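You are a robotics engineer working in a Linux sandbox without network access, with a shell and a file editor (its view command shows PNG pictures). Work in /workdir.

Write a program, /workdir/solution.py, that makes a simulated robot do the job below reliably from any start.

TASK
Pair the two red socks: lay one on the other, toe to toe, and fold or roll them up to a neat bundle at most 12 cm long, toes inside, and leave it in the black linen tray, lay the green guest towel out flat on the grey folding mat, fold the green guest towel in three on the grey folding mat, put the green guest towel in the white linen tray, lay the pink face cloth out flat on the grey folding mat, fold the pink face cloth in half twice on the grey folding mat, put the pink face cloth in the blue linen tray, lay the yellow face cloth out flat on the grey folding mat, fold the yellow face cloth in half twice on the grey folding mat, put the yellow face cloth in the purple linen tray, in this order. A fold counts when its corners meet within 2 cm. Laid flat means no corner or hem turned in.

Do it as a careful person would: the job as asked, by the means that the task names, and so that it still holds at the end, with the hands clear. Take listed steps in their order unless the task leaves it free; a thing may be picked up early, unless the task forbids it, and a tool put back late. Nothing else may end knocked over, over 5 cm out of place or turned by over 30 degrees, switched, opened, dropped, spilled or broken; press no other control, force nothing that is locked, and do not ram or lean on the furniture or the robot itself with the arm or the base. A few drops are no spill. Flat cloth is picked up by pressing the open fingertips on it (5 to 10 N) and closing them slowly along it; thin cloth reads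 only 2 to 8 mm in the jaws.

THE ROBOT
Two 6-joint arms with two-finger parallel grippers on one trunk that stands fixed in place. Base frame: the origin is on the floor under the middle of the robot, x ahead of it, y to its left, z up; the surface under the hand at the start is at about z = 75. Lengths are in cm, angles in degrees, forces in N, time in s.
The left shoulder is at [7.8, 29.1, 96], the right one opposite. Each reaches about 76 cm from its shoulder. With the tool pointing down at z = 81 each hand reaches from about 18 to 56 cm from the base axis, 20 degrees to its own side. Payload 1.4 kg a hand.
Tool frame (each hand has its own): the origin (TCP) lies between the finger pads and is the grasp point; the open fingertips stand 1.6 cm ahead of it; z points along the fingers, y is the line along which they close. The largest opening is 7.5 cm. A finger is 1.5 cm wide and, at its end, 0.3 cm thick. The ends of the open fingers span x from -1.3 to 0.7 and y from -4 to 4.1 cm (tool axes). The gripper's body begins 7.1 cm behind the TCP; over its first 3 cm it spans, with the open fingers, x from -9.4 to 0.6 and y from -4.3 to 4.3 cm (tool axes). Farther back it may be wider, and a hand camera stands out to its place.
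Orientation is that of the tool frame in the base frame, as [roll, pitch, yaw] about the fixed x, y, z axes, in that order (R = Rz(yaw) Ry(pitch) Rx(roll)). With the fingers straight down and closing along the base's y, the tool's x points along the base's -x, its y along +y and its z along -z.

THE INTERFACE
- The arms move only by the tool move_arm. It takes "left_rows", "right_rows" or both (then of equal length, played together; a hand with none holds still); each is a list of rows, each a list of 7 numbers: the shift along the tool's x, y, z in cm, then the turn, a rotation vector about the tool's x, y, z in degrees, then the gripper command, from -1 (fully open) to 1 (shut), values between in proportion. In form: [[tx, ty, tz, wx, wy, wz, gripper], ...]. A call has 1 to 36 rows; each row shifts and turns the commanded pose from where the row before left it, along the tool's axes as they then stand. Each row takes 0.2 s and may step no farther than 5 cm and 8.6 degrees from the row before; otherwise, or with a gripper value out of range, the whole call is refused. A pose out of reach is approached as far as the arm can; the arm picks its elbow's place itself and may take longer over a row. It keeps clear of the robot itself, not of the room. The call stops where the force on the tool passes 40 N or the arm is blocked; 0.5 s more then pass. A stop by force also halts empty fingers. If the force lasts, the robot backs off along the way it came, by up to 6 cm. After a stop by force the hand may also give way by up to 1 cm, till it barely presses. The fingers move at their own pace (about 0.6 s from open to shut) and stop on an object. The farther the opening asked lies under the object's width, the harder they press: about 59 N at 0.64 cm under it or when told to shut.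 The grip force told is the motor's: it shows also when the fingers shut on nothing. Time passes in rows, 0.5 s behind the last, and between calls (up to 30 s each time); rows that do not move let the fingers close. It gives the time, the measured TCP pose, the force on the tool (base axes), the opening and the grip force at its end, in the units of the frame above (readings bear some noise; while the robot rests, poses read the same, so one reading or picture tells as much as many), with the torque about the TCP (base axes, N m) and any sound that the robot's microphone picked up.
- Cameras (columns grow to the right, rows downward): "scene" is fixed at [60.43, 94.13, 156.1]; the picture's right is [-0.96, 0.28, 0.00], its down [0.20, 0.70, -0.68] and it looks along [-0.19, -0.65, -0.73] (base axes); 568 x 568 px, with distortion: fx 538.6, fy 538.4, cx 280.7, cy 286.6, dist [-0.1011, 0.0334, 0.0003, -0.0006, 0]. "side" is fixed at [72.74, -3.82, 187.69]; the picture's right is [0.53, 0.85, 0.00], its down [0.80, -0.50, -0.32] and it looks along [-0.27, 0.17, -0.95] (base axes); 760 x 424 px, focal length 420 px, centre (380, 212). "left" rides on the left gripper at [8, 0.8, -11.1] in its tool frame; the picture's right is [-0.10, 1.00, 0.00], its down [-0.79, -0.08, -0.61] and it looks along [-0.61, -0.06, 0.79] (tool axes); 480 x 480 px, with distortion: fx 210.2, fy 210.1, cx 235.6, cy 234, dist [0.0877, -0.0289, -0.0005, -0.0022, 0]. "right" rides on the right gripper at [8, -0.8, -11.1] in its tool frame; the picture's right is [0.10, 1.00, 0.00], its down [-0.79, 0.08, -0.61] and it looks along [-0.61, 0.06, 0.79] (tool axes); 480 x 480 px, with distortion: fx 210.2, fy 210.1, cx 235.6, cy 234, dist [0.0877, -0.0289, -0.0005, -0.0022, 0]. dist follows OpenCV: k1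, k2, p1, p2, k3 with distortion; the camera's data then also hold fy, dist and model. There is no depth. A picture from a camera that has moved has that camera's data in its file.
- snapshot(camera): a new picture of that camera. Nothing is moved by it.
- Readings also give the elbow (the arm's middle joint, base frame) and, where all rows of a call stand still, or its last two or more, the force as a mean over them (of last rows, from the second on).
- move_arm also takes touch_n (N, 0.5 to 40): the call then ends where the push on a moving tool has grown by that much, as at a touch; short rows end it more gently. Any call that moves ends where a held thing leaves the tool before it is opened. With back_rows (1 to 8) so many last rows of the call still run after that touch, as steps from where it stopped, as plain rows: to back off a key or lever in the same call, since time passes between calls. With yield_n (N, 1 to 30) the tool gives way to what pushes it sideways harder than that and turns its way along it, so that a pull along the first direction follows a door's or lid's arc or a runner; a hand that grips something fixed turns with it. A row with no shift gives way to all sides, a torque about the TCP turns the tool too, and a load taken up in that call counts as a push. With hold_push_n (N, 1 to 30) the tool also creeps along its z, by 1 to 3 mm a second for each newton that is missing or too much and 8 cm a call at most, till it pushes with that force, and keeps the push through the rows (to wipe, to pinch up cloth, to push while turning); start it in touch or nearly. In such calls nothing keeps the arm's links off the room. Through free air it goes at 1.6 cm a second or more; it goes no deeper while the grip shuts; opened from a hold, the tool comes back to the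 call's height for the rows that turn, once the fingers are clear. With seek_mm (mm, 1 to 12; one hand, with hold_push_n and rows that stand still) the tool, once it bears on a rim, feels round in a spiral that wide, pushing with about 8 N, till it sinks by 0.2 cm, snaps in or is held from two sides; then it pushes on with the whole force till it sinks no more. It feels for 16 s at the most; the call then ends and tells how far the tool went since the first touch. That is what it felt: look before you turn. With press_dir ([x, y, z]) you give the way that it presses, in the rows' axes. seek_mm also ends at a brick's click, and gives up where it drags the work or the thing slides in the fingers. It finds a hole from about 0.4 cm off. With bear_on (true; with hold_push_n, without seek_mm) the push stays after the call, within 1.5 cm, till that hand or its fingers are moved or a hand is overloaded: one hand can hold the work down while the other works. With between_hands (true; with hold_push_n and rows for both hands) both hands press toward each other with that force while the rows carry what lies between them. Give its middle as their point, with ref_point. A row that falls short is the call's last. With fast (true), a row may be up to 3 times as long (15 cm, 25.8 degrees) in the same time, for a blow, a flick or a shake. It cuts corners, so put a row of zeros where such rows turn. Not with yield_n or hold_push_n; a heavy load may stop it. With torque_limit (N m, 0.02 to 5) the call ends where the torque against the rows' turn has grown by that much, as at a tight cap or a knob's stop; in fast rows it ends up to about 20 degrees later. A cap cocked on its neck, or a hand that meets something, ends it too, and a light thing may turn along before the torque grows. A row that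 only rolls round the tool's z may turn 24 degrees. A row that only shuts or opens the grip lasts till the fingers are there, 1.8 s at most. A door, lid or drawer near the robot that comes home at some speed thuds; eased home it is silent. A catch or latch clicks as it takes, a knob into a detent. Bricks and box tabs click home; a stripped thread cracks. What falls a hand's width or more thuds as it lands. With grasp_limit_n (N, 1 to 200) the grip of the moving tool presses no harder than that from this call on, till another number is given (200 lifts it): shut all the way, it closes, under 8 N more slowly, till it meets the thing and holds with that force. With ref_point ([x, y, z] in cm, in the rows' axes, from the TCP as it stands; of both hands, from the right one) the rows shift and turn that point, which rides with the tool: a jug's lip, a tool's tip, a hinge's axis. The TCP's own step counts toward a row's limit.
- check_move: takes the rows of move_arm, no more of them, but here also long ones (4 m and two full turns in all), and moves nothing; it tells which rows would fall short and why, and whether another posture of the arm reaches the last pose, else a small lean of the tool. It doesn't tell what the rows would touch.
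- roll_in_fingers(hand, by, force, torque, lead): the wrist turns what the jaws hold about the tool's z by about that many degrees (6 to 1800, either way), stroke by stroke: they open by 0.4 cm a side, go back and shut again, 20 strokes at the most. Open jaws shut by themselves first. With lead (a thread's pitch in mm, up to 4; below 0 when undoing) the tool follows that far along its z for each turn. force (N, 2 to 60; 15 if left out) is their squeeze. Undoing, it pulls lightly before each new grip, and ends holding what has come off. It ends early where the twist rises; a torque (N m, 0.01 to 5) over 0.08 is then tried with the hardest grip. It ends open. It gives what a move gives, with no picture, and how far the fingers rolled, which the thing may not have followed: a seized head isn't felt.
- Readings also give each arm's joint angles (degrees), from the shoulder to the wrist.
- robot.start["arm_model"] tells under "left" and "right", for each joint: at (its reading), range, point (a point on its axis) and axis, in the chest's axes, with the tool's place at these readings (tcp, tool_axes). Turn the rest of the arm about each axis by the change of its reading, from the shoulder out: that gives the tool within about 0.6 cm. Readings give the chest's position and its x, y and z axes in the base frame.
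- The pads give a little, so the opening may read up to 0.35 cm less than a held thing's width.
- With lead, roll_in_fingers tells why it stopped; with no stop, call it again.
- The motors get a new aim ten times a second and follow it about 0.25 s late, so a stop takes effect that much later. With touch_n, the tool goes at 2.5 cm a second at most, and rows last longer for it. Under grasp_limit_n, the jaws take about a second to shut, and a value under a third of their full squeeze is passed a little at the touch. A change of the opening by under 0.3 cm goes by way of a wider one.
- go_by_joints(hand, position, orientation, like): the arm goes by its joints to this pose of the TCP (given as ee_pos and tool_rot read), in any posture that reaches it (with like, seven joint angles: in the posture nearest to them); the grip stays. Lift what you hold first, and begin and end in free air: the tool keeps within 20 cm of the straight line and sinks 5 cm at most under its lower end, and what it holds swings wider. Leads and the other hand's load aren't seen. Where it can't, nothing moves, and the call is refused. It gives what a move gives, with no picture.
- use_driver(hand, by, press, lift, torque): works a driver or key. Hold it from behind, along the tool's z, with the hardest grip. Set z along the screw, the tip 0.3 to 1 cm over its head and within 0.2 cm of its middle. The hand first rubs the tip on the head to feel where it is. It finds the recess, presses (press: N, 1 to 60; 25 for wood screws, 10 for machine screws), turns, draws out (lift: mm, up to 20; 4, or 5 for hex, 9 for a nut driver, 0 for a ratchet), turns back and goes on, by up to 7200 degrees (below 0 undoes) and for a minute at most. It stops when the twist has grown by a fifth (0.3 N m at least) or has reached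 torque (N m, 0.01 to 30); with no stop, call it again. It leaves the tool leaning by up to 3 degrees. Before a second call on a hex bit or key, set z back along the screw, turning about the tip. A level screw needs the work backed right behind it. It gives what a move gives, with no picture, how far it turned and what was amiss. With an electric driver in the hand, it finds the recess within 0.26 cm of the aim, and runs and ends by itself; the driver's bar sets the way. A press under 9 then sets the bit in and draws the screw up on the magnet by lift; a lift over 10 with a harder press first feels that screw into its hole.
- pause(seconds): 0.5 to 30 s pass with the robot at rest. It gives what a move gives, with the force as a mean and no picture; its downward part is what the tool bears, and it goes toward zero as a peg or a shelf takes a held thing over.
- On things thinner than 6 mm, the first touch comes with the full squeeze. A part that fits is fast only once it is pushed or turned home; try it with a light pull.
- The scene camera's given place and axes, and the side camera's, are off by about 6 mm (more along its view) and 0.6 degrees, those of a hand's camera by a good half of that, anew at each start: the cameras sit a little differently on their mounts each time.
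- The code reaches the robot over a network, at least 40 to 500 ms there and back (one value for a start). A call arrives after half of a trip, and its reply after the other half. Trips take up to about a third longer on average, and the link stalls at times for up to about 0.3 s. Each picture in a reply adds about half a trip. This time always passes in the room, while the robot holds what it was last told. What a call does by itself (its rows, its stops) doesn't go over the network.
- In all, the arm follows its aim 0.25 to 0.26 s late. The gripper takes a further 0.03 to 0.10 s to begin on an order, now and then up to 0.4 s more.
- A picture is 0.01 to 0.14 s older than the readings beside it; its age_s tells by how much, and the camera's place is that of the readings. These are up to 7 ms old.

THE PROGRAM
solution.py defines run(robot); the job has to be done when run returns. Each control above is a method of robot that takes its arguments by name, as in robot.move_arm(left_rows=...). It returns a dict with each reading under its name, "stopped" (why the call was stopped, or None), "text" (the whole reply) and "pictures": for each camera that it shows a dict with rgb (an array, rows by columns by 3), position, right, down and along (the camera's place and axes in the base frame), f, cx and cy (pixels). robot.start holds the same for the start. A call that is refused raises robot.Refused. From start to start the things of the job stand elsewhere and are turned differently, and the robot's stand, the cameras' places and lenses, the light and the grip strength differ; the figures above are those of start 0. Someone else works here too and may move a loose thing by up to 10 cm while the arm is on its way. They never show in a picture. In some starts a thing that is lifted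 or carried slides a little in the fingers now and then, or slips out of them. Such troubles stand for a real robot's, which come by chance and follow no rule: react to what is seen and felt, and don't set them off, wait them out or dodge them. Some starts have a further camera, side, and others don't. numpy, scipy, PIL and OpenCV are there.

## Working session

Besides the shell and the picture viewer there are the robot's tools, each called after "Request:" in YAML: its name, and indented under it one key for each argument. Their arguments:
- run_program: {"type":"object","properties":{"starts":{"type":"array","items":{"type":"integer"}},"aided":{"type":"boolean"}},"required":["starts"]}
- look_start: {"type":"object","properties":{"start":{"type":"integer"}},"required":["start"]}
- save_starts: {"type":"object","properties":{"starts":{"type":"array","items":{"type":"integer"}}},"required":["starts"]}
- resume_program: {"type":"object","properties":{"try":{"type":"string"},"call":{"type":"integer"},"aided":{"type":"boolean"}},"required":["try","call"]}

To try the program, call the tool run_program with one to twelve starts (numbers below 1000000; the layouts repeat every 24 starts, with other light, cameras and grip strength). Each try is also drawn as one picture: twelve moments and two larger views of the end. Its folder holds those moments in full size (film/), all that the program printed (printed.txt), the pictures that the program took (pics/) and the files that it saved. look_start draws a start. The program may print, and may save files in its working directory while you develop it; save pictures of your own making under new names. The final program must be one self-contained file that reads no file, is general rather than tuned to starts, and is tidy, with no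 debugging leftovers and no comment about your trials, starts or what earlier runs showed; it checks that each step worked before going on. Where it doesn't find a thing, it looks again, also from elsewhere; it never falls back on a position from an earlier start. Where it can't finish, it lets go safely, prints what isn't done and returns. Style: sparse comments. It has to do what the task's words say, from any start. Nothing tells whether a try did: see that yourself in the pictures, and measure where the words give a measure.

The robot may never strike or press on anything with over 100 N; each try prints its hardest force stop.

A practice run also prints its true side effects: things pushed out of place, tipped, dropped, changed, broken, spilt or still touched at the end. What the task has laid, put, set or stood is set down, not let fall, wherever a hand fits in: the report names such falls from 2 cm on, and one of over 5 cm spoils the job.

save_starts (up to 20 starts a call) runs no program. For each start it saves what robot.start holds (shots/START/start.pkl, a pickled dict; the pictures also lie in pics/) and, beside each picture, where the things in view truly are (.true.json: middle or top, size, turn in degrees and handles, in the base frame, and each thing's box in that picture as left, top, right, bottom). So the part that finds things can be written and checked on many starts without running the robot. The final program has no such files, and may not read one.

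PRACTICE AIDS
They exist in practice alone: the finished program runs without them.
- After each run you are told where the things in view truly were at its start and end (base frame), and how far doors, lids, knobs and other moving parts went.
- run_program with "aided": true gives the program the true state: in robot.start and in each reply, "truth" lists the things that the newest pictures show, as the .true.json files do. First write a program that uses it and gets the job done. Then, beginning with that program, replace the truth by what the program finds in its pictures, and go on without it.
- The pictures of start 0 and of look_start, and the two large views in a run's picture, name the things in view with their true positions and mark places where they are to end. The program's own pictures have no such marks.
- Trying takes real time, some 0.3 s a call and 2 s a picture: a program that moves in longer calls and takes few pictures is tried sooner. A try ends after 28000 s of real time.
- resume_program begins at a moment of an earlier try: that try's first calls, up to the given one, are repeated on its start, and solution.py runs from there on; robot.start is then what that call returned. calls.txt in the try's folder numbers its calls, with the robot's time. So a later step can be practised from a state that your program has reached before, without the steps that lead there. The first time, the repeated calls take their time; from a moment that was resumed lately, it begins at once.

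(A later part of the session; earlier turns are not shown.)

```bash
cd /workdir; cat src/g_cloth.py src/i_socks.py src/j_job.py src/x_dev.py
```

```text
# ---------------------------------------------------------------- laying out

CORNER_BITE = 3.0  # from a corner's tip to the inner finger


class Linen:
    def __init__(self, colour, kind, size, tray):
        self.colour, self.name, self.size, self.tray = colour, f"{colour} {kind}", size, tray
        self.diagonal = math.hypot(*size)


class Spreader(Hands):
    """Opens crumpled cloth and lays it flat on the mat."""

    def corner_spot(self, corner, give, **more):
        bite = CORNER_BITE + 0.8 * self.misses(corner.point)
        if any(norm(corner.point - p) < 4 for p in self.stacked) and not self.misses(corner.point):
            # with the outer finger clear of the mat only the top layer is swept up
            more.update(layers=2, dip=-3.0, push=3.0)
        return Spot(corner.point - bite * toward(corner.out), corner.out, give, bite + 0.6, **more)

    def pair_spots(self, left, right):
        """Spots for two corners, with the turn that brings each to point outward when the cloth is laid."""
        spots, turn = {}, wrap(self.world.x[2] + 90 - heading(left.point - right.point))
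        for h, c in zip(HANDS, (left, right)):
            out = wrap(SIDE[h] * (c.out + turn) - 90) + 90
            twist = SIDE[h] * ((125 if out > 60 else -55) - out)
            spots[h] = self.corner_spot(c, 40, ends=self.on_mat(0, 12 * SIDE[h]), turn=turn + twist)
        return spots

    def any_hold(self, outline, bound_for=None):
        """Grips for one hand wherever the piece can be reached."""
        inner = outline.cells[::max(1, len(outline.cells) // 40)]
        spots = [Spot(p, heading(p - outline.centre), 90, 4.5, 2, 0.0) for p in inner[outline.distance(inner) > 1.0]]
        hands = [h for h in HANDS if bound_for is None or norm(bound_for - arm_base(h)) < 62] or HANDS
        plans = [(*self.plan_pinch({h: s}), s.point) for s in spots for h in hands]
        cost, grips, _ = min(plans, key=lambda p: p[0] + 3 * self.misses(p[2]) - norm(p[2] - outline.centre) / 10,
                             default=(BLOCKED, None, None))
        if cost >= BLOCKED:
            raise Failed(f"can't reach the {outline.patch.colour} cloth")
        return grips

    def next_hold(self, linen, outline, expected, spent, pairs):
        """The grips, for one hand or two, that promise to open the cloth most; `spent` places were just held together."""
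        (long, short), options = linen.size, []
        rated = [(c, c.chance(expected) * 0.5 ** self.misses(c.point)) for c in outline.corners()]
        self.robot.oracle(linen, rated, expected)  #DEV
        for i, (a, chance) in enumerate(rated):
            worth = 0.12 * chance + 0.001 * norm(a.point - outline.centre) * 0.5 ** self.misses(a.point)
            options += [(worth, {h: self.corner_spot(a, 60)}) for h in HANDS]
            for b, its_chance in rated[:i * pairs]:
                d = norm(a.point - b.point)
                on_edge = outline.distance(np.linspace(a.point, b.point, 12)).max() < 2.5
                worth = 0.3 if d > long + 1.5 else 1.0 if d > long - 4 and on_edge else 0.45 if d > short + 1.5 else 0.35
                if long > short + 5 and d < short + 1.5:
                    worth = 0.05 if on_edge and d > short - 4 else 0.2
                if all(any(norm(c.point - p) < 4 for p in spent) for c in (a, b)):
                    worth *= 0.3
                if d > 12:
                    options += [(worth * chance * its_chance, self.pair_spots(*pair)) for pair in ((a, b), (b, a))]
        best = (0.003, None)
        for worth, spots in sorted(options, key=lambda o: -o[0]):
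            if worth <= best[0]:
                break
            cost, grips = self.plan_pinch(spots)
            if len(spots) == 2:
                a, b = (spots[h].point for h in HANDS)
                lane = min(norm(p - q) if (p - q) @ (q - base) > 0 else abs(cross(unit(q - base), p - q))
                           for p, q, base in ((a, b, arm_base("right")), (b, a, arm_base("left"))))
                cost += (wrap(heading(a - b) - 90) / 70) ** 2 + BLOCKED * (lane < 8.3)
            if cost < BLOCKED:
                best = max(best, (worth / (1 + 0.08 * cost + (cost / 5) ** 4), grips), key=lambda o: o[0])
        return best[1] or self.any_hold(outline)

    def drape(self, grips, length, lanes=(0, -3, 3), ways=range(0, 360, 15)):
        """Lets cloth hang from one hand and lays it on the mat, trailing. Returns where its two ends should be."""
        (hand, grip), = grips.items()
        best = (1e9,)
        for way, share, x, y in itertools.product(ways, (1.0, 0.85, 0.7), lanes, (-8, -4, 0, 4, 8)):
            half = toward(way) * share * (length - 2) / 2
            ends = self.on_mat(x, y) + np.array([-half, half])
            own = np.linalg.norm(ends - arm_base(hand), axis=1)
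            both = np.linalg.norm(ends[np.argsort(-ends[:, 1])] - [arm_base(h) for h in HANDS], axis=1)
            beyond = np.r_[self.overhang(ends) + 1, own - 55, 24 - own, both - 52, 23 - ends[:, 0], 2 * (5 - self.tray_room(ends))]
            cost = (np.maximum(beyond, 0).sum() + 14 * (1 - share) + 3 * toward(way)[0] ** 2 + abs(x - lanes[0]) / 3
                    + norm(ends[0] - grip.tip[:2]) / 40)
            best = min(best, (cost, way, ends), key=lambda o: o[0])
        _, way, (tail, head) = best
        facing = heading(head - arm_base(hand)) + wrap(way + 90 - heading(head - arm_base(hand)), 180)
        top = at(tail - 2 * toward(way), MAT_Z + length - 1)
        up = [grip.tip + 5 * UP, at(grip.tip + 0.2 * (top - grip.tip), MAT_Z + 18)]
        if self.tray_room(grip.tip[:2]) < 1:
            up = [at(grip.tip, top[2] + 4), top + 4 * UP]
        up = spaced([grip.tip, *up, top])
        down = spaced([top, at(head - 2 * toward(way), MAT_Z + 2.5), at(head, MAT_Z + 1.2)])
        twist = wrap(facing - heading(head - arm_base(hand))) - wrap(grip.yaw - heading(grip.tip[:2] - arm_base(hand)))
        frames = [tool_frame(heading(p[:2] - arm_base(hand)) + wrap(grip.yaw - heading(grip.tip[:2] - arm_base(hand))) + t * twist)
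                  for p, t in zip(up, np.linspace(0, 1, len(up)))]
        self.carry({hand: list(zip(up + down, frames + [tool_frame(facing)] * len(down)))}, 4.5)
        self.let_go(grips)
        return [head + 2 * toward(way), tail]

    def berth(self, span, depth):
        """Where on the mat to set down the middle between two hands that hold the near edge."""
        room = max(0.0, (MAT_SIZE[1] - span) / 2 - 3.7)
        x, y = (5.6 if span > 30 else 5.0) - depth / 2, np.clip(-self.world.x[1], -room, room)
        more = 0.9 * (self.world.x[1] < 0)
        while y > -room - 1.7 - more and self.tray_room(self.on_mat(x, y + span / 2)) < (5.3 + more if span > 30 else 14.5):
            y -= 0.25
        return at(self.on_mat(x, y), MAT_Z + 0.9)

    def abreast(self, grips, middles, spans, shares=1):
        """Paths for two hands, by the points between them, their distance and the share of the turn made."""
        angle = heading(grips["left"].tip - grips["right"].tip)
        turn, (spans, shares) = wrap(self.world.x[2] + 90 - angle), (np.broadcast_to(a, len(middles)) for a in (spans, shares))
        return {h: [(m + at(toward(angle + t * turn), 0) * s * SIDE[h] / 2, grips[h].turned(t))
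                    for m, s, t in zip(middles, spans, shares)] for h in HANDS}

    def hoist(self, grips, top, span):
        """Lifts cloth with both hands till it hangs across the robot's front."""
        start = (grips["left"].tip + grips["right"].tip) / 2
        up = spaced([start, start + 4 * UP, at(start + 0.3 * (top - start), MAT_Z + 16), top], 6)
        self.carry(self.abreast(grips, up, span, np.linspace(0, 1, len(up))), 4.0)

    def spread(self, grips, width, depth):
        """Lifts cloth by two corners, draws it taut and lays it down trailing. Returns where those corners lie."""
        span, behind = norm(grips["left"].tip - grips["right"].tip) - 1.0, at(toward(self.world.x[2]), 0)
        top = self.berth(max(span, width - 4), depth) + behind * (depth + 0.5) + UP * (depth - 0.5)
        self.hoist(grips, top, span)
        if self.holding(HANDS):
            self.carry(self.abreast(grips, [top] * 3, np.linspace(span, math.hypot(width, depth) - 2, 4)[1:]), 1.0, touch_n=5.0)
            span = norm(self.tip("left") - self.tip("right")) - 0.8
        self.robot.say("taut", span, self.gap("left"), self.gap("right"))  #DEV
        span = min(span, MAT_SIZE[1] - 6.5)
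        end = self.berth(max(span, width - 4), depth)
        self.carry(self.abreast(grips, [top] + spaced([top, end + 3 * behind + 1.5 * UP, end], 6), span))
        held = [self.tip(h)[:2] + toward(self.world.x[2] + 125 * SIDE[h]) * 2 for h in HANDS if self.holding([h])]
        self.let_go(HANDS, 2.4, {h: toward(self.world.x[2] + 145 * SIDE[h]) * self.robot.vary("comb", 2.6) for h in HANDS})
        return held

    def clear_mat(self):
        """Moves aside other linen that has strayed onto the mat. False if there is none."""
        for patch in self.other_cloth:
            for piece in patch.outlines(30):
                if (self.overhang(piece.cells) < 0.3).sum() * patch.cell ** 2 > 6:
                    piece = self.survey(patch.colour, piece.pts)[0]
                    place = min((self.on_mat(*p) for p in ((0, -34), (27, -20), (27, 6))), key=lambda p: norm(p - piece.centre))
                    grips = self.any_hold(piece, place)
                    self.robot.say("clear", patch.colour, piece.centre, place)  #DEV
                    if self.pinch(piece, grips):
                        (h, grip), = grips.items()
                        way = spaced([grip.tip, grip.tip + 24 * UP, at(place, MAT_Z + 24), at(place, MAT_Z + 5)])
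                        self.carry({h: [(p, grip.turned(0)) for p in way]})
                        self.let_go(grips)
                    return True
        return False

    def lies_flat(self, linen, outline, slack):
        quad = outline.quad()
        self.robot.note("flat", linen, outline)  #DEV
        return (outline.misfit(quad) < 0.98 + slack and off_square(quad, linen.size) < 1.5 + 2 * slack
                and self.overhang(quad).max() < 1.5)

    def lay_out(self, linen, afresh):
        """Brings the linen flat onto the mat, `afresh` even if it seems to lie so, and returns its outline."""
        expected, spent, two_handed, folded = self.stacked * afresh, [], 0, afresh
        around = self.world.mat(shrink=3) if afresh else None
        for turn in range(50):
            outline = self.survey(linen.colour, around)[0]
            around = outline.pts
            if turn % 4 < 2 and self.overhang(outline.centre) < 0 and self.clear_mat():
                continue
            if not afresh and self.lies_flat(linen, outline, np.interp(turn, (6, 24), (0, 0.5))):
                return outline
            self.robot.fresh()  #DEV
            self.stacked = expected if afresh or folded and outline.area < 0.62 * np.prod(linen.size) else []
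            pairs = two_handed < 4 + 4 * (outline.area > 0.88 * np.prod(linen.size)) and not (afresh and outline.length() < 21)
            grips = self.next_hold(linen, outline, expected, spent, pairs and self.tray_room(outline.centre) > 0)
            self.robot.say("hold", *[x for h, g in grips.items() for x in (h, g.spot.point, g.out, g.spot.turn)])  #DEV
            if self.pinch(outline, grips):
                two_handed, afresh, around = (two_handed + 1) * (len(grips) == 2), False, self.world.mat(shrink=3)
                expected = self.spread(grips, *linen.size) if two_handed else self.drape(grips, linen.diagonal)
                spent = expected if two_handed else []
                if self.stacked and not two_handed:
                    expected = expected[:1]
        raise Failed(f"the {linen.name} won't lie flat")
# ---------------------------------------------------------------- socks

SOCK_AREA, SOCK_LENGTH = 182.0, 31.0
SOCK_BITE = 2.0


def flat_sock(outline, most):
    """The piece as a sock, if it is as long as one and covers at most `most` times as much."""
    if not 0.75 < outline.area / SOCK_AREA < most or outline.length() < 0.8 * SOCK_LENGTH:
        return None
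    sock = Sock(outline)
    return sock if abs(sock.length - SOCK_LENGTH) < 2.5 else None


class Valet(Folder):
    """Pairs the socks, too."""

    def end_spot(self, end, way, bite, lip, layers=1, dip=4.0, **more):
        bite += 0.6 * self.misses(end)
        return Spot(end - bite * way, heading(way), 25, bite + lip, layers, dip, **more), bite

    def plan_stack(self, top, low):
        """Cost and grips for laying one sock on the other by toe and cuff."""
        spots = []
        for end, way, goal, goal_way, bite, past in ((top.cuff, top.leg, low.cuff, low.leg, SOCK_BITE, 0.9),
                                                     (top.toe, top.foot, low.toe, low.foot, SOCK_BITE + 0.4, 1.5)):
            spot, bite = self.end_spot(end, way, bite, 1.2, turn=wrap(heading(goal_way) - heading(way)))
            spot.ends = goal - (bite - past) * goal_way
            spots.append(spot)
        plans = []
        for hands in (HANDS, HANDS[::-1]):
            cost, grips = self.plan_pinch(dict(zip(hands, spots)))
            cost += self.route({h: [(at(g.ends, MAT_Z + 1.2), g.turned(1))] for h, g in grips.items()})[0]
            plans.append((cost + abs(spots[0].turn) / 20, grips, top, low))
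        return cheapest(plans)

    def stack(self, socks):
        """Lifts one sock by its ends and trails it onto the other, heel first. False if that can't be done."""
        cost, grips, top, low = min((self.plan_stack(*pair) for pair in (socks, socks[::-1])),
                                    key=lambda plan: plan[0] + norm(plan[3].bend - self.on_mat(-6, 0)) / 3)
        self.robot.say("stack", cost, top.bend, low.bend)  #DEV
        if cost >= BLOCKED:
            return False
        if self.pinch(top.outline, grips):
            heel = at(low.bend - sum(g.ends for g in grips.values()) / 2, 0)
            sag, heel, paths = norm(heel), unit(heel), {}
            for h, g in grips.items():
                end = at(g.ends, MAT_Z + 1.2)
                stops = [g.tip, g.tip + heel * 2 + UP * (sag + 5), end + heel * (sag + 3) + UP * (sag + 4), end + heel * 1.5 + UP * 0.8]
                paths[h] = [(p, g.turned(min(1, k / 5))) for k, p in enumerate(
                    [p for a, b in zip(stops, stops[1:]) for p in np.linspace(a, b, 4)[1:]] + [end])]
            self.carry(paths, 3.0)
            self.let_go(grips)
        return True

    def straighten(self, outline, lane):
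        """Takes a sock, or a tangle of both, by one end and lays it across the mat, toe to the right."""
        P, plans = outline.pts, []
        for p in (P[i] for i in np.unravel_index(spatial.distance.cdist(P, P).argmax(), (len(P),) * 2)):
            way = unit(p - outline.cells[np.linalg.norm(outline.cells - p, axis=1) < 6].mean(0))
            spot = self.end_spot(p, way, 3.0, 1.0)[0]
            plans += [self.plan_pinch({h: spot}) for h in HANDS if self.misses(p) < 2]
        cost, grips = cheapest(plans + [(BLOCKED, None)])
        grips = grips if cost < BLOCKED else self.any_hold(outline)
        if self.pinch(outline, grips):
            self.drape(grips, SOCK_LENGTH, (lane,), (90, 270))

    def fold_socks(self, outline, plan, height):
        """One fold of the pair; the outline after it."""
        for _ in range(3):
            cost, grips = self.plan_over([plan(outline)])
            done = cost < BLOCKED and self.turn_over(outline, grips, height, 0.75)
            before, outline = outline, self.survey("red", outline.pts, CLOTH_Z + 0.8)[0]
            self.robot.socks("fold", outline)  #DEV
            if done and outline.length() < 0.75 * before.length():
                return outline
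            if abs(outline.length() - before.length()) > 2.5:
                break
        raise Upset("the socks won't fold")

    def bundle(self, pair):
        """Folds the feet onto the legs, then the heels over the toes. Returns the outline."""
        def feet(outline):
            sock = Sock(outline)
            spot, bite = self.end_spot(sock.toe, sock.foot, 3.6, 1.2, 2, self.robot.vary("toedip", 7.0, 13.0), least=0.4)
            inner = perp(sock.leg) * np.sign(cross(sock.leg, sock.foot))
            spot.ends = sock.bend + sock.leg * (norm(sock.toe - sock.bend) - bite - self.robot.vary("short", 2.3, 3.3)) + self.robot.vary("inner", 0.3, 1.0) * inner
            spot.turn = wrap(heading(sock.leg) - heading(-sock.foot))
            return spot

        def heels(outline):
            rel = outline.cells - outline.centre
            along = (rel @ pair.leg)[np.abs(cross(pair.leg, rel)) < 1]
            spot, _ = self.end_spot(outline.centre + pair.leg * along.min(), -pair.leg, 3.0, 1.6, 4, self.robot.vary("heeldip", 12.0, 18.0), least=0.5)
            spot.ends = outline.centre + pair.leg * (along.max() - self.robot.vary("cover", 0.8, 2.0))
            return spot

        outline = self.fold_socks(self.fold_socks(pair.outline, feet, 1.5), heels, 2.6)
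        if outline.length() > 11.8 + self.slack:
            raise Upset("the bundle is too long")
        return outline

    def plan_bundle(self, outline, pair, tray):
        """Cost and grips that sweep the bundle up from its side, by a hand that leans as it has to at the tray,
        and the heading on which to set it down: crease first, so that cuffs that hang are drawn under it."""
        plans, leans, inner = [], vec(0, 7, 14, 21, 27, 32, 37), perp(pair.leg) * np.sign(cross(pair.leg, pair.foot))
        for h, (out, penalty) in itertools.product(HANDS, ((inner, 0.0), (-inner, 1.0))):
            way, rel = tray.centre - arm_base(h), outline.cells - outline.centre
            middle = tray.centre - unit(way) * np.clip(norm(way) - 63, 0, 2.0)
            cost, chosen = self.choose({h: (np.array([at(middle, MAT_Z + 1.5)] * len(leans)), tool_frame(heading(way), leans), leans / 20)})
            reach = (rel @ out)[np.abs(cross(out, rel)) < 1].max() - self.robot.vary("bbite", 5.4)
            spot = Spot(outline.centre + reach * out, heading(out), 10, self.robot.vary("bbite", 5.4) + 1.3, 4, self.robot.vary("bdip", 22.0),
                        least=0.5, lean=(leans[chosen[h]], 7), push=self.robot.vary("bpush", 6.0), squeeze=self.robot.vary("squeeze", 7.0))
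            own, grips = self.plan_pinch({h: spot})
            bearing = heading(outline.centre - arm_base(h))
            spot.turn = heading(way) - bearing - wrap(grips[h].yaw - bearing) + grips[h].out - spot.out
            grips[h].ends = middle + (reach + 0.5) * toward(spot.out + spot.turn)
            own += self.route({h: [(at(grips[h].ends, MAT_Z + 1.6), grips[h].spun(1))]})[0]
            plans.append((own + cost / 2 + penalty, grips, heading(self.robot.vary("lead", 0.4, 1.2) * out - pair.leg) + spot.turn))
        return cheapest(plans)

    def stow_bundle(self, outline, pair):
        """Carries the bundle shut, and sets it down in the black tray."""
        tray = self.find_tray("black")
        for _ in range(3):
            cost, grips, way = self.plan_bundle(outline, pair, tray)
            self.robot.say("bundle", cost, way, *[x for h, g in grips.items() for x in (h, g.out, g.yaw, g.spot.lean[0], math.degrees(math.acos(-g.axes[2, 2])), g.spot.turn)])  #DEV
            if self.pinch(outline, grips, hover=6):
                break
            outline = self.survey("red", outline.pts, CLOTH_Z + 1.0)[0]
            if outline.length() > 11.8 + self.slack:
                raise Upset("the bundle has come open")
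        else:
            raise Upset("can't get hold of the bundle")
        self.robot.plan = {}; self.robot.extra_look(grips)  #DEV
        self.lay_in(grips, tray, way, 5.5, 4)
        outline = self.survey("red", tray.corners(), CLOTH_Z + 1.2)[0]
        self.robot.socks("stowed", outline)  #DEV
        if tray.beyond(outline.centre) > 0 or outline.length() > 17:
            raise Upset("the bundle isn't in its tray")

    def do_socks(self):
        around, self.slack, afresh = self.world.mat(shrink=2), self.robot.vary("sockslack", 0.0), False
        for _ in range(16):
            pieces = self.survey("red", around)[:2]
            self.robot.socks("look", pieces[0])  #DEV
            socks = [None if afresh else flat_sock(piece, 1.2 if len(pieces) == 2 else 1.45) for piece in pieces]
            around, afresh = np.concatenate([self.world.mat(shrink=2)] + [piece.pts for piece in pieces]), False
            try:
                if len(pieces) == 1 and socks[0]:
                    return self.stow_bundle(self.bundle(socks[0]), socks[0])
                if not (len(pieces) == 2 and all(socks) and self.stack(socks)):
                    k = socks.index(None) if None in socks else int(np.argmax([piece.centre[0] for piece in pieces]))
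                    rest = pieces[k - 1].centre - self.on_mat(0, 0)
                    self.straighten(pieces[k], -3 if len(pieces) == 1 else -7 if rest[0] > 0 else 9)
                elif not self.missed:
                    around = min(pieces, key=lambda piece: norm(piece.centre - self.tip("left")[:2] / 2 - self.tip("right")[:2] / 2)).pts
            except Upset as upset:
                self.robot.say("UPSET", upset)  #DEV
                self.stand_down()
                self.slack, afresh, around = self.slack + 0.3, True, None
        raise Failed("the red socks won't make a neat bundle")
# ---------------------------------------------------------------- the job

LINENS = (Linen("green", "guest towel", (39.3, 25.2), "white"), Linen("pink", "face cloth", (24.5, 24.5), "blue"),
          Linen("yellow", "face cloth", (24.5, 24.5), "purple"))


def run(robot):
    valet = Valet(robot)
    steps = [("pairing the red socks and leaving them in the black tray", valet.do_socks)]
    steps += [(f"folding the {linen.name} and putting it in the {linen.tray} tray", functools.partial(valet.do_linen, linen))
              for linen in LINENS]
    try:
        valet.get_bearings()
        while steps:
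            steps[0][1]()
            steps.pop(0)
    except (Failed, Upset, robot.Refused) as trouble:
        print(f"Stopped: {trouble}. Not done: {'; '.join(name for name, _ in steps)}.")
    valet.stand_down()
def run(robot):
    tap=Tap(robot,CAP); f=Valet(tap); tap.rig=f; tap.use_oracle=ORACLE; tap.P.update(FIXED)
    try:
        f.get_bearings()
        tap.say('trays',*[x for t in f.found_trays() for x in (t.colour,t.centre,tap.tray_error(t))])
        for name,job in [('socks',tap.drop_socks)]+[(L.name,functools.partial(f.do_linen,L)) for L in (LINENS[:1]*ROUNDS if tap.no in TOWEL else LINENS[1:]*ROUNDS)]:
            try: tap.say('JOB',name); job(); tap.say('DONE',name)
            except Exception: tap.say('FAILED',traceback.format_exc()[-600:]); f.stand_down()
        f.stand_down(); tap.say('END')
    except (Exception,TimeUp): tap.say('ABORT',traceback.format_exc()[-300:])
CAP=3400; ORACLE=3.0; FIXED=dict(extra=1,corners=1); TOWEL=(168,169,172,173,170,175,180); ROUNDS=5
```

```bash
cd /workdir; cat src/dev.py; cat src/d_rig.py
```

```text
import os, pickle, time, json, traceback
class TimeUp(BaseException): pass
TRAYNAME={'black':'linen sock','white':'linen towel','blue':'linen pink','purple':'linen yellow'}
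def plain(v):
    if isinstance(v,np.ndarray): return np.round(v,2).tolist()
    if isinstance(v,(np.floating,float)): return round(float(v),3)
    if isinstance(v,(np.integer,np.bool_)): return v.item()
    if isinstance(v,dict): return {k:plain(x) for k,x in v.items()}
    if isinstance(v,(list,tuple)): return [plain(x) for x in v]
    return v
def fold_error(stage,C,quad):
    """oracle: how far corners that should meet are apart"""
    C=C[:,:2]; D=np.linalg.norm(C[:,None]-C,axis=-1)
    if stage=='half': return min(max(D[0,1],D[2,3]),max(D[1,2],D[0,3]))
    if stage=='quarter': return D.max()
    if stage=='third': return np.linalg.norm(quad[:,None]-C,axis=-1).min(1).max()
    pairs=[(0,1),(2,3)] if D[0,1]+D[2,3]<D[1,2]+D[0,3] and abs(D[0,1]-25)<4 else [(1,2),(3,0)]
    d=np.sort(np.linalg.norm(C[:,None]-quad,axis=-1).min(1)); return max(d[1],abs(d[2]-13),abs(d[3]-13))
class Tap:
    """dev only: records every call"""
    def __init__(self, robot, cap=1e9):
        self.r=robot; self.start=robot.start; self.Refused=robot.Refused; self.t0=time.time(); self.time=robot.start.get('time_s',0); self.cap=cap
        self.f=open('log.pkl','wb'); self.out=open('say.txt','w'); self.n=0; self.P={}; self.V={}; self.plan={}
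        self.no=int(os.getcwd().split('start')[-1].split('_')[0]); self.T={}; self.take(robot.start); self.k=0; self.rng=np.random.default_rng(self.no+int(self.t0)%1000*1000)
        self.use_oracle=False; self.stows=0
    def take(self,r):
        k=0
        for t in r.get('truth',[]):
            n=t['name']
            if n=='red sock': n+=str(k); k+=1
            self.T[n]=t
    def __getattr__(self, name):
        def call(**kw):
            if time.time()-self.t0>self.cap: raise TimeUp()
            r=getattr(self.r,name)(**kw); self.n+=1
            self.take(r)
            if 'time_s' in r: self.time=r['time_s']
            pickle.dump((name,kw,{k:v for k,v in r.items() if k!='pictures'},time.time()-self.t0),self.f); self.f.flush()
            if name=='move_arm':
                w=[l for l in r['text'].split('\n') if not l.startswith(('time_s','left_','right_','chest','left joints allow','right joints allow','stops so far')) and 'changed by as much' not in l]
                if w: self.say('   !',' | '.join(w).replace(', approached as far as the arm can','')[:200])
            return r
        return call
    def say(self,*a):
        f=lambda x:np.round(x,2 if np.size(x)==1 else 1).tolist() if isinstance(x,(np.ndarray,float,np.floating)) else x
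        print('[#%d %.0f/%.0f]'%(self.n,self.time,time.time()-self.t0),*[str(f(x)).replace(', ',',') for x in a],file=self.out,flush=True)
    def off(self):
        return at(self.rig.world.x[:2]-np.array(self.T['grey folding mat']['top'][:2]),0)
    def true(self,name,key='own_corners'):
        return np.array(self.T[name][key])+self.off() if name in self.T and 'grey folding mat' in self.T else None
    def tray_error(self,tray):
        t=self.true(TRAYNAME[tray.colour],'top')
        return None if t is None else tray.centre-t[:2]
    def keep(self,tag,views,found=(),**more):
        self.k+=1; os.makedirs('v',exist_ok=True)
        vs=[]
        for view in views:
            d={k:v for k,v in view.__dict__.items() if k not in('ch','free')}; d['free']=np.packbits(view.free>0.5); d['cast']=self.rig.world.cast.get(view.name); vs.append(d)
        pickle.dump(dict(views=vs,mat=self.rig.world.x[:3].copy(),T=dict(self.T),n=self.n,pts=[o.pts for o in found],z=found[0].patch.z if found else 75.7,**more),open('v/%03d_%s.pkl'%(self.k,tag),'wb'))
    def extra_look(self,hands,cam=None):
        if self.P.get('extra'):
            for h in ([cam] if cam else hands): self.keep('extra',[self.rig.look(h,own=False)])
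    def vary(self,name,*options,names=None):
        if name in self.P: return options[names.index(self.P[name])] if names else self.P[name]
        if name not in self.V:
            i=self.rng.integers(len(options)); self.V[name]=(i,names[i] if names else options[i])
        return options[self.V[name][0]]
    def fresh(self,*names):
        self.V={k:v for k,v in self.V.items() if names and k not in names}
    def result(self,**kw):
        kw.update(k=self.k,no=self.no,n=self.n,t=self.time,V={k:v[1] for k,v in self.V.items()})
        print(json.dumps(plain(kw)),file=open('res.jsonl','a'))
    def oracle(self,linen,rated,known):
        C=self.true(linen.name)
        if C is None: return self.say('   cand',[round(p,2) for c,p in rated if p>0.15])
        pickle.dump((self.k,linen.colour,known),open('known.pkl','ab'))
        d=[np.linalg.norm(C[:,:2]-c.point,axis=1).min() for c,_ in rated]
        self.say('   cand',[(round(p,2),round(float(x),1)) for (c,p),x in zip(rated,d) if p>0.15 or x<2])
    def pinched(self,grips):
        f=self.rig; self.say('shut',*[x for h in grips for x in (f.tip(h),f.force(h),f.gap(h),f.now[h+'_gripper_force'])])
        for h,g in grips.items():
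            self.result(what='pinch',hand=h,gap=f.gap(h),tip=g.tip,point=g.spot.point,out=g.out,opening=g.spot.opening,dip=g.spot.dip,layers=g.spot.layers,force=f.force(h),height=g.spot.height,over=g.spot.over,lean=math.degrees(math.acos(min(1,-g.axes[2,2]))))
    def planned(self,stage,linen,outline,cost,grips,way):
        self.say('PLAN',stage,cost,list(grips or ()),way,{k:v[1] for k,v in self.V.items()})
        self.plan=dict(colour=linen.colour,q0=outline.quad(),C0=self.true(linen.name),way=way,cost=cost,k0=self.k,grips={h:(g.spot.point,g.spot.ends,g.out) for h,g in (grips or {}).items()})
    def note(self,stage,linen,outline,verdict=None,**more):
        q=outline.quad(); C=self.true(linen.name); err=None; t=self.T.get(linen.name,{})
        if C is not None and stage not in('flat','again'):
            err=fold_error({'stowed':'third' if linen.colour=='green' else 'quarter'}.get(stage,stage.split('_')[-1]),C,q)
        self.say('NOTE',stage,verdict,sides(q),'misfit',outline.misfit(q),'off',off_square(q,more.get('size',linen.size)),'err',err,t.get('lies_open'),t.get('top_z'),C)
        tray=self.rig.trays[linen.tray]
        self.result(what=stage,name=linen.name,C=C,quad=q,misfit=outline.misfit(q),err=err,verdict=verdict,open=t.get('lies_open'),top=t.get('top_z'),
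                    tray=(tray.centre,tray.yaw),F=self.true(linen.name,'corners'),**(self.plan if stage!='flat' else {}),**more)
        if self.use_oracle and err is not None: return err<self.use_oracle+1.8*(linen.colour=='green') or stage=='stowed'
        return verdict
    def own(self,colour):
        return self.true({'green':'green guest towel','pink':'pink face cloth','yellow':'yellow face cloth'}.get(colour,'x'))
    def drifted(self,outline,grips,shifts):
        C,C0=self.own(outline.patch.colour),self.plan.get('C0')
        if C is None or C0 is None: return
        for h,g in grips.items():
            i=np.linalg.norm(C0[:,:2]-g.spot.mark,axis=1).argmin(); d=(C-C0)[i,:2]-g.spot.haul
            self.say('drift true',h,d,'seen',shifts.get(h)); self.result(what='drift',true=d,seen=shifts.get(h),haul=g.spot.haul,way=self.plan['way'],hand=h,outline=C0[i,:2]-g.spot.mark)
    def ended(self,outline,grips):
        self.result(what='ended',C=self.own(outline.patch.colour),tips={h:self.rig.tip(h) for h in grips},gaps={h:self.rig.gap(h) for h in grips},colour=outline.patch.colour)
    def corner_looks(self,outline,ways):
        if not self.P.get('corners'): return
        q=outline.quad()
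        for way in ways:
            k=corner_facing(q,way); v=self.rig.view_over(rectangle(q[k]+3*unit(q.mean(0)-q[k]),0,(3,3)),(90,93,87))
            self.keep('corner',[v],[outline],quad=q,corner=k)
    def track(self,tag,h):
        C=self.own(self.plan.get('colour'))
        if C is None: return
        self.say('TRACK',tag,'spread %.1f'%np.linalg.norm(C[:,None]-C,axis=-1).max(),C-self.rig.tip(h) if tag!='stowed' else C-at(C.mean(0),75.4))
        self.result(what='track',tag=tag,C=C,tip=self.rig.tip(h),colour=self.plan['colour'])
    def peek(self,h,grip):
        self.keep('peek',[self.rig.look(h,own=False)],point=grip.spot.point,out=grip.out,opening=grip.spot.opening,tip=self.rig.tip(h),colour=self.plan['colour']); self.track('peek',h)
    def open_corner(self,outline):
        C=self.own(outline.patch.colour); return unit(C[:,:2].mean(0)-outline.centre) if C is not None else vec(1,0)
    def flap_looks(self,outline,crease):
        q=outline.quad(); a,b,c,d=np.roll(q,-side_facing(q,crease),0)
        q=np.array([a,b,b+unit(c-b)*(38.7-norm(c-b)),a+unit(d-a)*(38.7-norm(d-a))])
        for k in (2,3):
            v=self.rig.view_over(rectangle(q[k]+3*unit(q.mean(0)-q[k]),0,(3,3)),(90,93,87)); self.keep('corner',[v],[outline],quad=q,corner=k)
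    def rehearse(self,linen,outline,size,layers,handles):
        self.stows+=1
        if layers==3 and (self.stows+self.no)%3: raise Upset('dev: skip stow')
        return outline,handles
    def drop_socks(self):
        f=self.rig
        for turn in range(5):
            v=f.view_over(f.world.mat(shrink=2)); ps=[o for o in Patch([v],'red',f.on_mat(0,0),30).outlines(40)]
            if not ps: return
            o=ps[0]; grips=f.any_hold(o)
            if f.pinch(o,grips):
                (h,g),=grips.items(); az=heading(g.tip[:2]-arm_base(h)); pts=[(at(g.tip,106),g.turned(0))]
                for a in np.linspace(az,(118+8*turn)*SIDE[h],8): pts.append((at(arm_base(h)+toward(a)*(36+4*turn),106),tool_frame(a+0.5*wrap(g.yaw-az))))
                f.carry({h:pts},4.5); f.let_go(grips,7.0)
    def socks(self,stage,outline):
        T=None
        if 'red sock1' in self.T: T=np.array([np.r_[self.true('red sock%d'%k),[self.true('red sock%d'%k,'neck')]] for k in (0,1)])
        self.say('SOCKS',stage,outline.area,outline.length(),None if T is None else np.linalg.norm(T[0]-T[1],axis=1))
        self.result(what='sock'+stage,T=T,area=outline.area,length=outline.length(),centre=outline.centre,F=[self.true('red sock%d'%k,'corners') for k in (0,1)] if T is not None else None)
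# ---------------------------------------------------------------- motion

CRUISE_Z = 85.0
BLOCKED = 10.0  # plans that cost this much can't be carried out

# tilts (about x and y) and spins (about z) by which a carrying hand may depart from the axes wished for
OFFSETS = np.array(sorted(((x, y, spin) for x in range(-72, 73, 8) for y in range(-72, 73, 8) if math.hypot(x, y) < 73
                           for spin in (0, 15, -15, 30, -30, 50, -50, 75, -75)), key=norm), float)
OFFSET_TURNS = (Rotation.from_rotvec(OFFSETS * [1, 1, 0], degrees=True)
                * Rotation.from_rotvec(OFFSETS * [0, 0, 1], degrees=True)).as_matrix()


def between(a, b, t):
    return a[0] + t * (b[0] - a[0]), a[1] @ rot(t * rotvec(a[1].T @ b[1]))


def other(hand):
    return HANDS[1 - HANDS.index(hand)]


def jaws(opening):
    return 1 - 2 * min(opening, 7.5) / 7.5


def tip_pose(tip, R):
    return tip - TIP * R[..., 2], R


def parked(hand):
    yaw = 55 * SIDE[hand]
    return at(arm_base(hand) + 22 * toward(yaw), 97), tool_frame(yaw)


class Rig:
    """Moves the hands and takes pictures, all in true poses."""

    def __init__(self, robot):
        self.robot, self.now, self.world = robot, robot.start, World()
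        self.command = {h: self.reading(h) for h in HANDS}
        self.grip = {h: jaws(self.gap(h)) for h in HANDS}

    def reading(self, hand):
        R = Rotation.from_euler("xyz", self.now[hand + "_tool_rot"], degrees=True).as_matrix()
        return np.array(self.now[hand + "_ee_pos"], float), R

    def pose(self, hand):
        return self.world.true_pose(hand, self.reading(hand))

    def tip(self, hand):
        p, R = self.pose(hand)
        return p + TIP * R[:, 2]

    def aim(self, hand):
        return self.world.true_pose(hand, self.command[hand])

    def gap(self, hand):
        return self.now[hand + "_finger_gap"]

    def force(self, hand):
        return np.array(self.now.get(hand + "_mean force", self.now[hand + "_contact_force"]), float)

    def mask_arms(self, view):
        for h in HANDS:
            p, R = self.reading(h)
            if h == view.name:
                view.free[310:, 60:440] = 0
                for s in (-1, 1):
                    y = self.gap(h) / 2
                    finger = [(1.3, y - 0.5, 1.9), (1.3, y + 0.9, 1.9), (1.0, y + 2.9, -5.5), (1.0, y - 0.5, -7),
                              (-5, y - 0.6, -7), (-1.5, y - 0.6, 1.6)]
                    uv = view.project(p + (np.array(finger) * [1, s, 1]) @ R.T)
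                    cv2.fillConvexPoly(view.free, cv2.convexHull(uv[uv[:, 0] > -1e3].astype(np.int32)), 0.0)
                continue
            pts = forward(h, inverse(h, *self.pose(h)))[2]
            for uv, depth, r in zip(view.project(pts), (pts - view.pos) @ view.R[:, 2], OUTER_RADII + 0.7):
                if depth > r and uv[0] > -1e3:
                    cv2.circle(view.free, (int(uv[0]), int(uv[1])), int(view.K[0, 0] * r / depth) + 2, 0.0, -1)
        return view

    def view_of(self, name, pic, **options):
        view = self.mask_arms(View(name, pic))
        return self.world.place(view, self.reading(name) if name in HANDS else None, **options)

    def look(self, name, **options):
        return self.view_of(name, self.robot.snapshot(camera=name)["pictures"][name], **options)

    # planning

    def room(self, hand, p, R):
        """For many poses: the room left to joint limits, robot and table, and the arm's balls."""
        q = self.world.read_joints(hand, p, R)
        pts = forward(hand, q)[2]
        slack = np.minimum(q - LIMITS[:, 0], LIMITS[:, 1] - q).min(1)
        height = (p[:, 2:] + R[:, 2] @ HAND_BALLS[:, :3].T - HAND_BALLS[:, 5]).min(1)
        return np.min([slack / 4, body_gap(hand, pts) - 1.2, height], 0), pts

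    def choose(self, wishes, rise=0.0):
        """wishes: hand -> (fingertip, axes to choose from, their costs). Returns the cost and each hand's choice."""
        ranked = []
        for h, (tip, Rs, cost) in wishes.items():
            room, pts = self.room(h, *tip_pose(tip, Rs))
            if rise:
                room = np.minimum(room, self.room(h, *tip_pose(tip + rise * UP, Rs))[0])
            cost = cost + (room < 0) * (BLOCKED - 5 * room) + 0.3 * np.clip(1.5 - room, 0, 1.5)
            order = np.argsort(cost)[:120]
            ranked.append((order, cost[order], pts[order]))
        if len(ranked) == 1:
            return ranked[0][1][0], {h: ranked[0][0][0] for h in wishes}
        (ia, ca, a), (ib, cb, b) = ranked
        if arm_gaps(a[:1], b[:1]) > 3.5:
            return ca[0] + cb[0], dict(zip(wishes, (ia[0], ib[0])))
        gap = arm_gaps(a, b)
        total = ca[:, None] + cb + 0.6 * np.maximum(3.5 - gap, 0) + (gap < 1.2) * BLOCKED
        i, j = np.unravel_index(total.argmin(), total.shape)
        return total[i, j], dict(zip(wishes, (ia[i], ib[j])))

    def route(self, paths, square=False):
        """paths: hand -> list of (fingertip, axes wished for). Returns the worst cost and poses within reach.
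        With `square` the hand rather not turns in a way that would make flat cloth hang askew."""
        poses, last, worst = {h: [] for h in paths}, {}, 0.0
        for stops in zip(*paths.values()):
            for count in (60, len(OFFSETS)):
                offsets, wishes = OFFSETS[:count], {}
                for h, (tip, R) in zip(paths, stops):
                    cost = ((offsets / [40, 40, 45]) ** 2 + ((offsets - last.get(h, offsets)) / 40) ** 2).sum(1)
                    cost += square * ((offsets[:, :2] @ R[:2, 1]) ** 2 + offsets[:, 2] ** 2) / 12 ** 2
                    wishes[h] = (tip, OFFSET_TURNS[:count] @ R, cost)
                cost, chosen = self.choose(wishes)
                if cost < 0.5:
                    break
            worst = max(worst, cost)
            for h, i in chosen.items():
                last[h] = 0.7 * OFFSETS[i]
                poses[h].append(tip_pose(wishes[h][0], wishes[h][1][i]))
        return worst, poses

    def swing(self, starts, goals):
        """Poses along the joints' straight way, kept high in between, and the least room on it."""
        t, poses, pts, room = np.linspace(0, 1, 13)[:, None], {}, [], 9.0
        for h in HANDS:
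            a, b = starts[h], goals.get(h, starts[h])
            q = (1 - t) * inverse(h, *a) + t * inverse(h, *b)
            q[1:-1] = np.clip(q[1:-1], *LIMITS.T)
            p, R, _ = forward(h, q)
            ramps = [end[0][2] + 1.5 * np.linalg.norm(p[:, :2] - end[0][:2], axis=1) for end in (a, b)]
            p[:, 2] = np.maximum(p[:, 2], np.minimum(np.minimum(*ramps), CRUISE_Z + TIP))
            left, balls = self.room(h, p, R)
            pts.append(balls)
            if h in goals:
                poses[h], room = list(zip(p, R))[1:], min(room, left[1:-1].min() - min(left[0], left[-1], 0) + 0.4)
        gap = np.diag(arm_gaps(*pts))
        needed = np.minimum(np.minimum(gap[0] + 4 * t[:, 0], gap[-1] + 4 - 4 * t[:, 0]), 4.3)
        return poses, min(room, (gap - needed)[1:-1].min() + 0.5)

    # moving

    def play(self, tracks, onward=0, **options):
        """tracks: hand -> list of (position, axes, grip), one a row. Returns why it ended early, or None.
        Up to `onward` times it goes on past a row that falls short or the loss of what a hand held."""
        count, first = max(len(t) for t in tracks.values()), 0
        while first < count:
            rows = {}
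            for h, track in tracks.items():
                p, R = self.command[h]
                rows[h + "_rows"] = []
                for i in range(first, min(first + 36, count)):
                    *pose, g = track[min(i, len(track) - 1)]
                    p2, R2, _ = forward(h, self.world.read_joints(h, *pose))
                    shift, turn = R.T @ (p2 - p), rotvec(R.T @ R2)
                    share = 1 / max(1.0, norm(shift) / 4.95, norm(turn) / 8.5)
                    shift, turn = shift * share * (norm(shift) > 0.02), turn * share * (norm(turn) > 0.05)
                    rows[h + "_rows"].append([float(v) for v in (*shift, *turn, g)])
                    p, R = p + R @ shift, R @ rot(turn)
                self.command[h], self.grip[h] = (p, R), g
            self.now = self.robot.move_arm(**rows, **options)
            why = self.now["stopped"] or next((s for s in self.now["text"].split("\n") if "out of reach" in s), None)
            if not why:
                first += 36
                continue
            for h in tracks:
                self.command[h] = self.reading(h)
            row = re.search(r"row (\d+)", why)
            if not (onward and row and ("out of reach" in why or "left the tool" in why)):
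                return why
            first, onward = first + max(1, int(row.group(1))), onward - 1
        return None

    def go(self, poses, step, grip=None, ease=False, **options):
        """Straight through each hand's list of poses, at `step` cm a row at most; the hands pass theirs together."""
        ways = {h: [self.aim(h)] + p for h, p in poses.items()}
        legs = np.max([[max(norm(b[0] - a[0]) / step, norm(rotvec(a[1].T @ b[1])) / 7.8,
                            np.abs(wrap(inverse(h, *b) - inverse(h, *a)))[:3].max() / 8, 1e-3)
                        for a, b in zip(way, way[1:])] for h, way in ways.items()], 0)
        clock = np.r_[0, np.cumsum(legs)]
        marks = np.linspace(0, clock[-1], math.ceil(clock[-1]) + 1)[1:]
        if ease:
            marks = np.r_[marks[:-1], clock[-1] - marks[0] * vec(0.35, 0, 0)]
        stops = np.interp(marks, clock, np.arange(len(clock)) * (1 - 1e-9))
        return self.play({h: [(*between(way[int(s)], way[int(s) + 1], s % 1), self.grip[h] if grip is None else grip)
                              for s in stops] for h, way in ways.items()}, **options)

    def carry(self, paths, step=3.5, square=False, **options):
        """paths: hand -> list of (fingertip, axes wished for)."""
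        why = self.go(self.route(paths, square)[1], step, onward=4, **options)
        if why and "as much as was asked" not in why:
            raise Upset(why)

    def plan_travel(self, goals):
        """The least room on the best way to the goals, and its legs; the hands move together or in turn."""
        here, aside = {h: self.aim(h) for h in HANDS}, {h: parked(h) for h in HANDS}
        goals = {**aside, **goals}
        plans = [[goals]] + [[{h: goals[h]}, goals] for h in HANDS] + [[{h: aside[h]}, goals] for h in HANDS]
        best = (-1e9, None)
        for plan in plans + [[aside, goals]] + [[{h: aside[h]}, aside, {h: goals[h]}, goals] for h in HANDS]:
            state, legs = dict(here), []
            for leg in plan:
                leg = {h: g for h, g in leg.items() if norm(g[0] - state[h][0]) + norm(g[1] - state[h][1]) > 0.05
                       and not (g is aside[h] and norm(g[0] - state[h][0]) < 3)}
                if leg:
                    legs.append(self.swing(state, leg))
                    state.update(leg)
            room = min((leg[1] for leg in legs), default=0.0)
            if room > best[0]:
                best = (room, [leg[0] for leg in legs])
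            if room >= 0:
                break
        return best

    def part_arms(self):
        """Steps each hand away from the other arm. False if they are well apart already."""
        steps = np.array(list(itertools.product((0, -6, 6), (0, -6, 6), (0, 6))))
        for turn, h in enumerate(HANDS * 2):
            (p, R), (q, S) = self.aim(h), self.aim(other(h))
            room, pts = self.room(h, p + steps, np.array([R] * len(steps)))
            gaps = arm_gaps(pts, self.room(other(h), q[None], S[None])[1])[:, 0]
            if gaps[0] > 10:
                return turn > 0
            self.robot.say("part", h, gaps[0])  #DEV
            self.go({h: [(p + steps[(gaps + 5 * np.minimum(room, 0)).argmax()], R)]}, 3.0)
        return True

    def travel(self, goals):
        """Takes empty hands to their goals; a hand without one stands aside. Returns why they didn't get there, or None."""
        for attempt in range(4):
            room, legs = self.plan_travel(goals)
            if room < -0.5 and attempt < 2 and self.part_arms():
                continue
            why = next(filter(None, (self.go(poses, 4.4, OPEN, ease=True, onward=3) for poses in legs)), None)
            if not (why and "other arm" in why and self.part_arms()):
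                break
        return why
```

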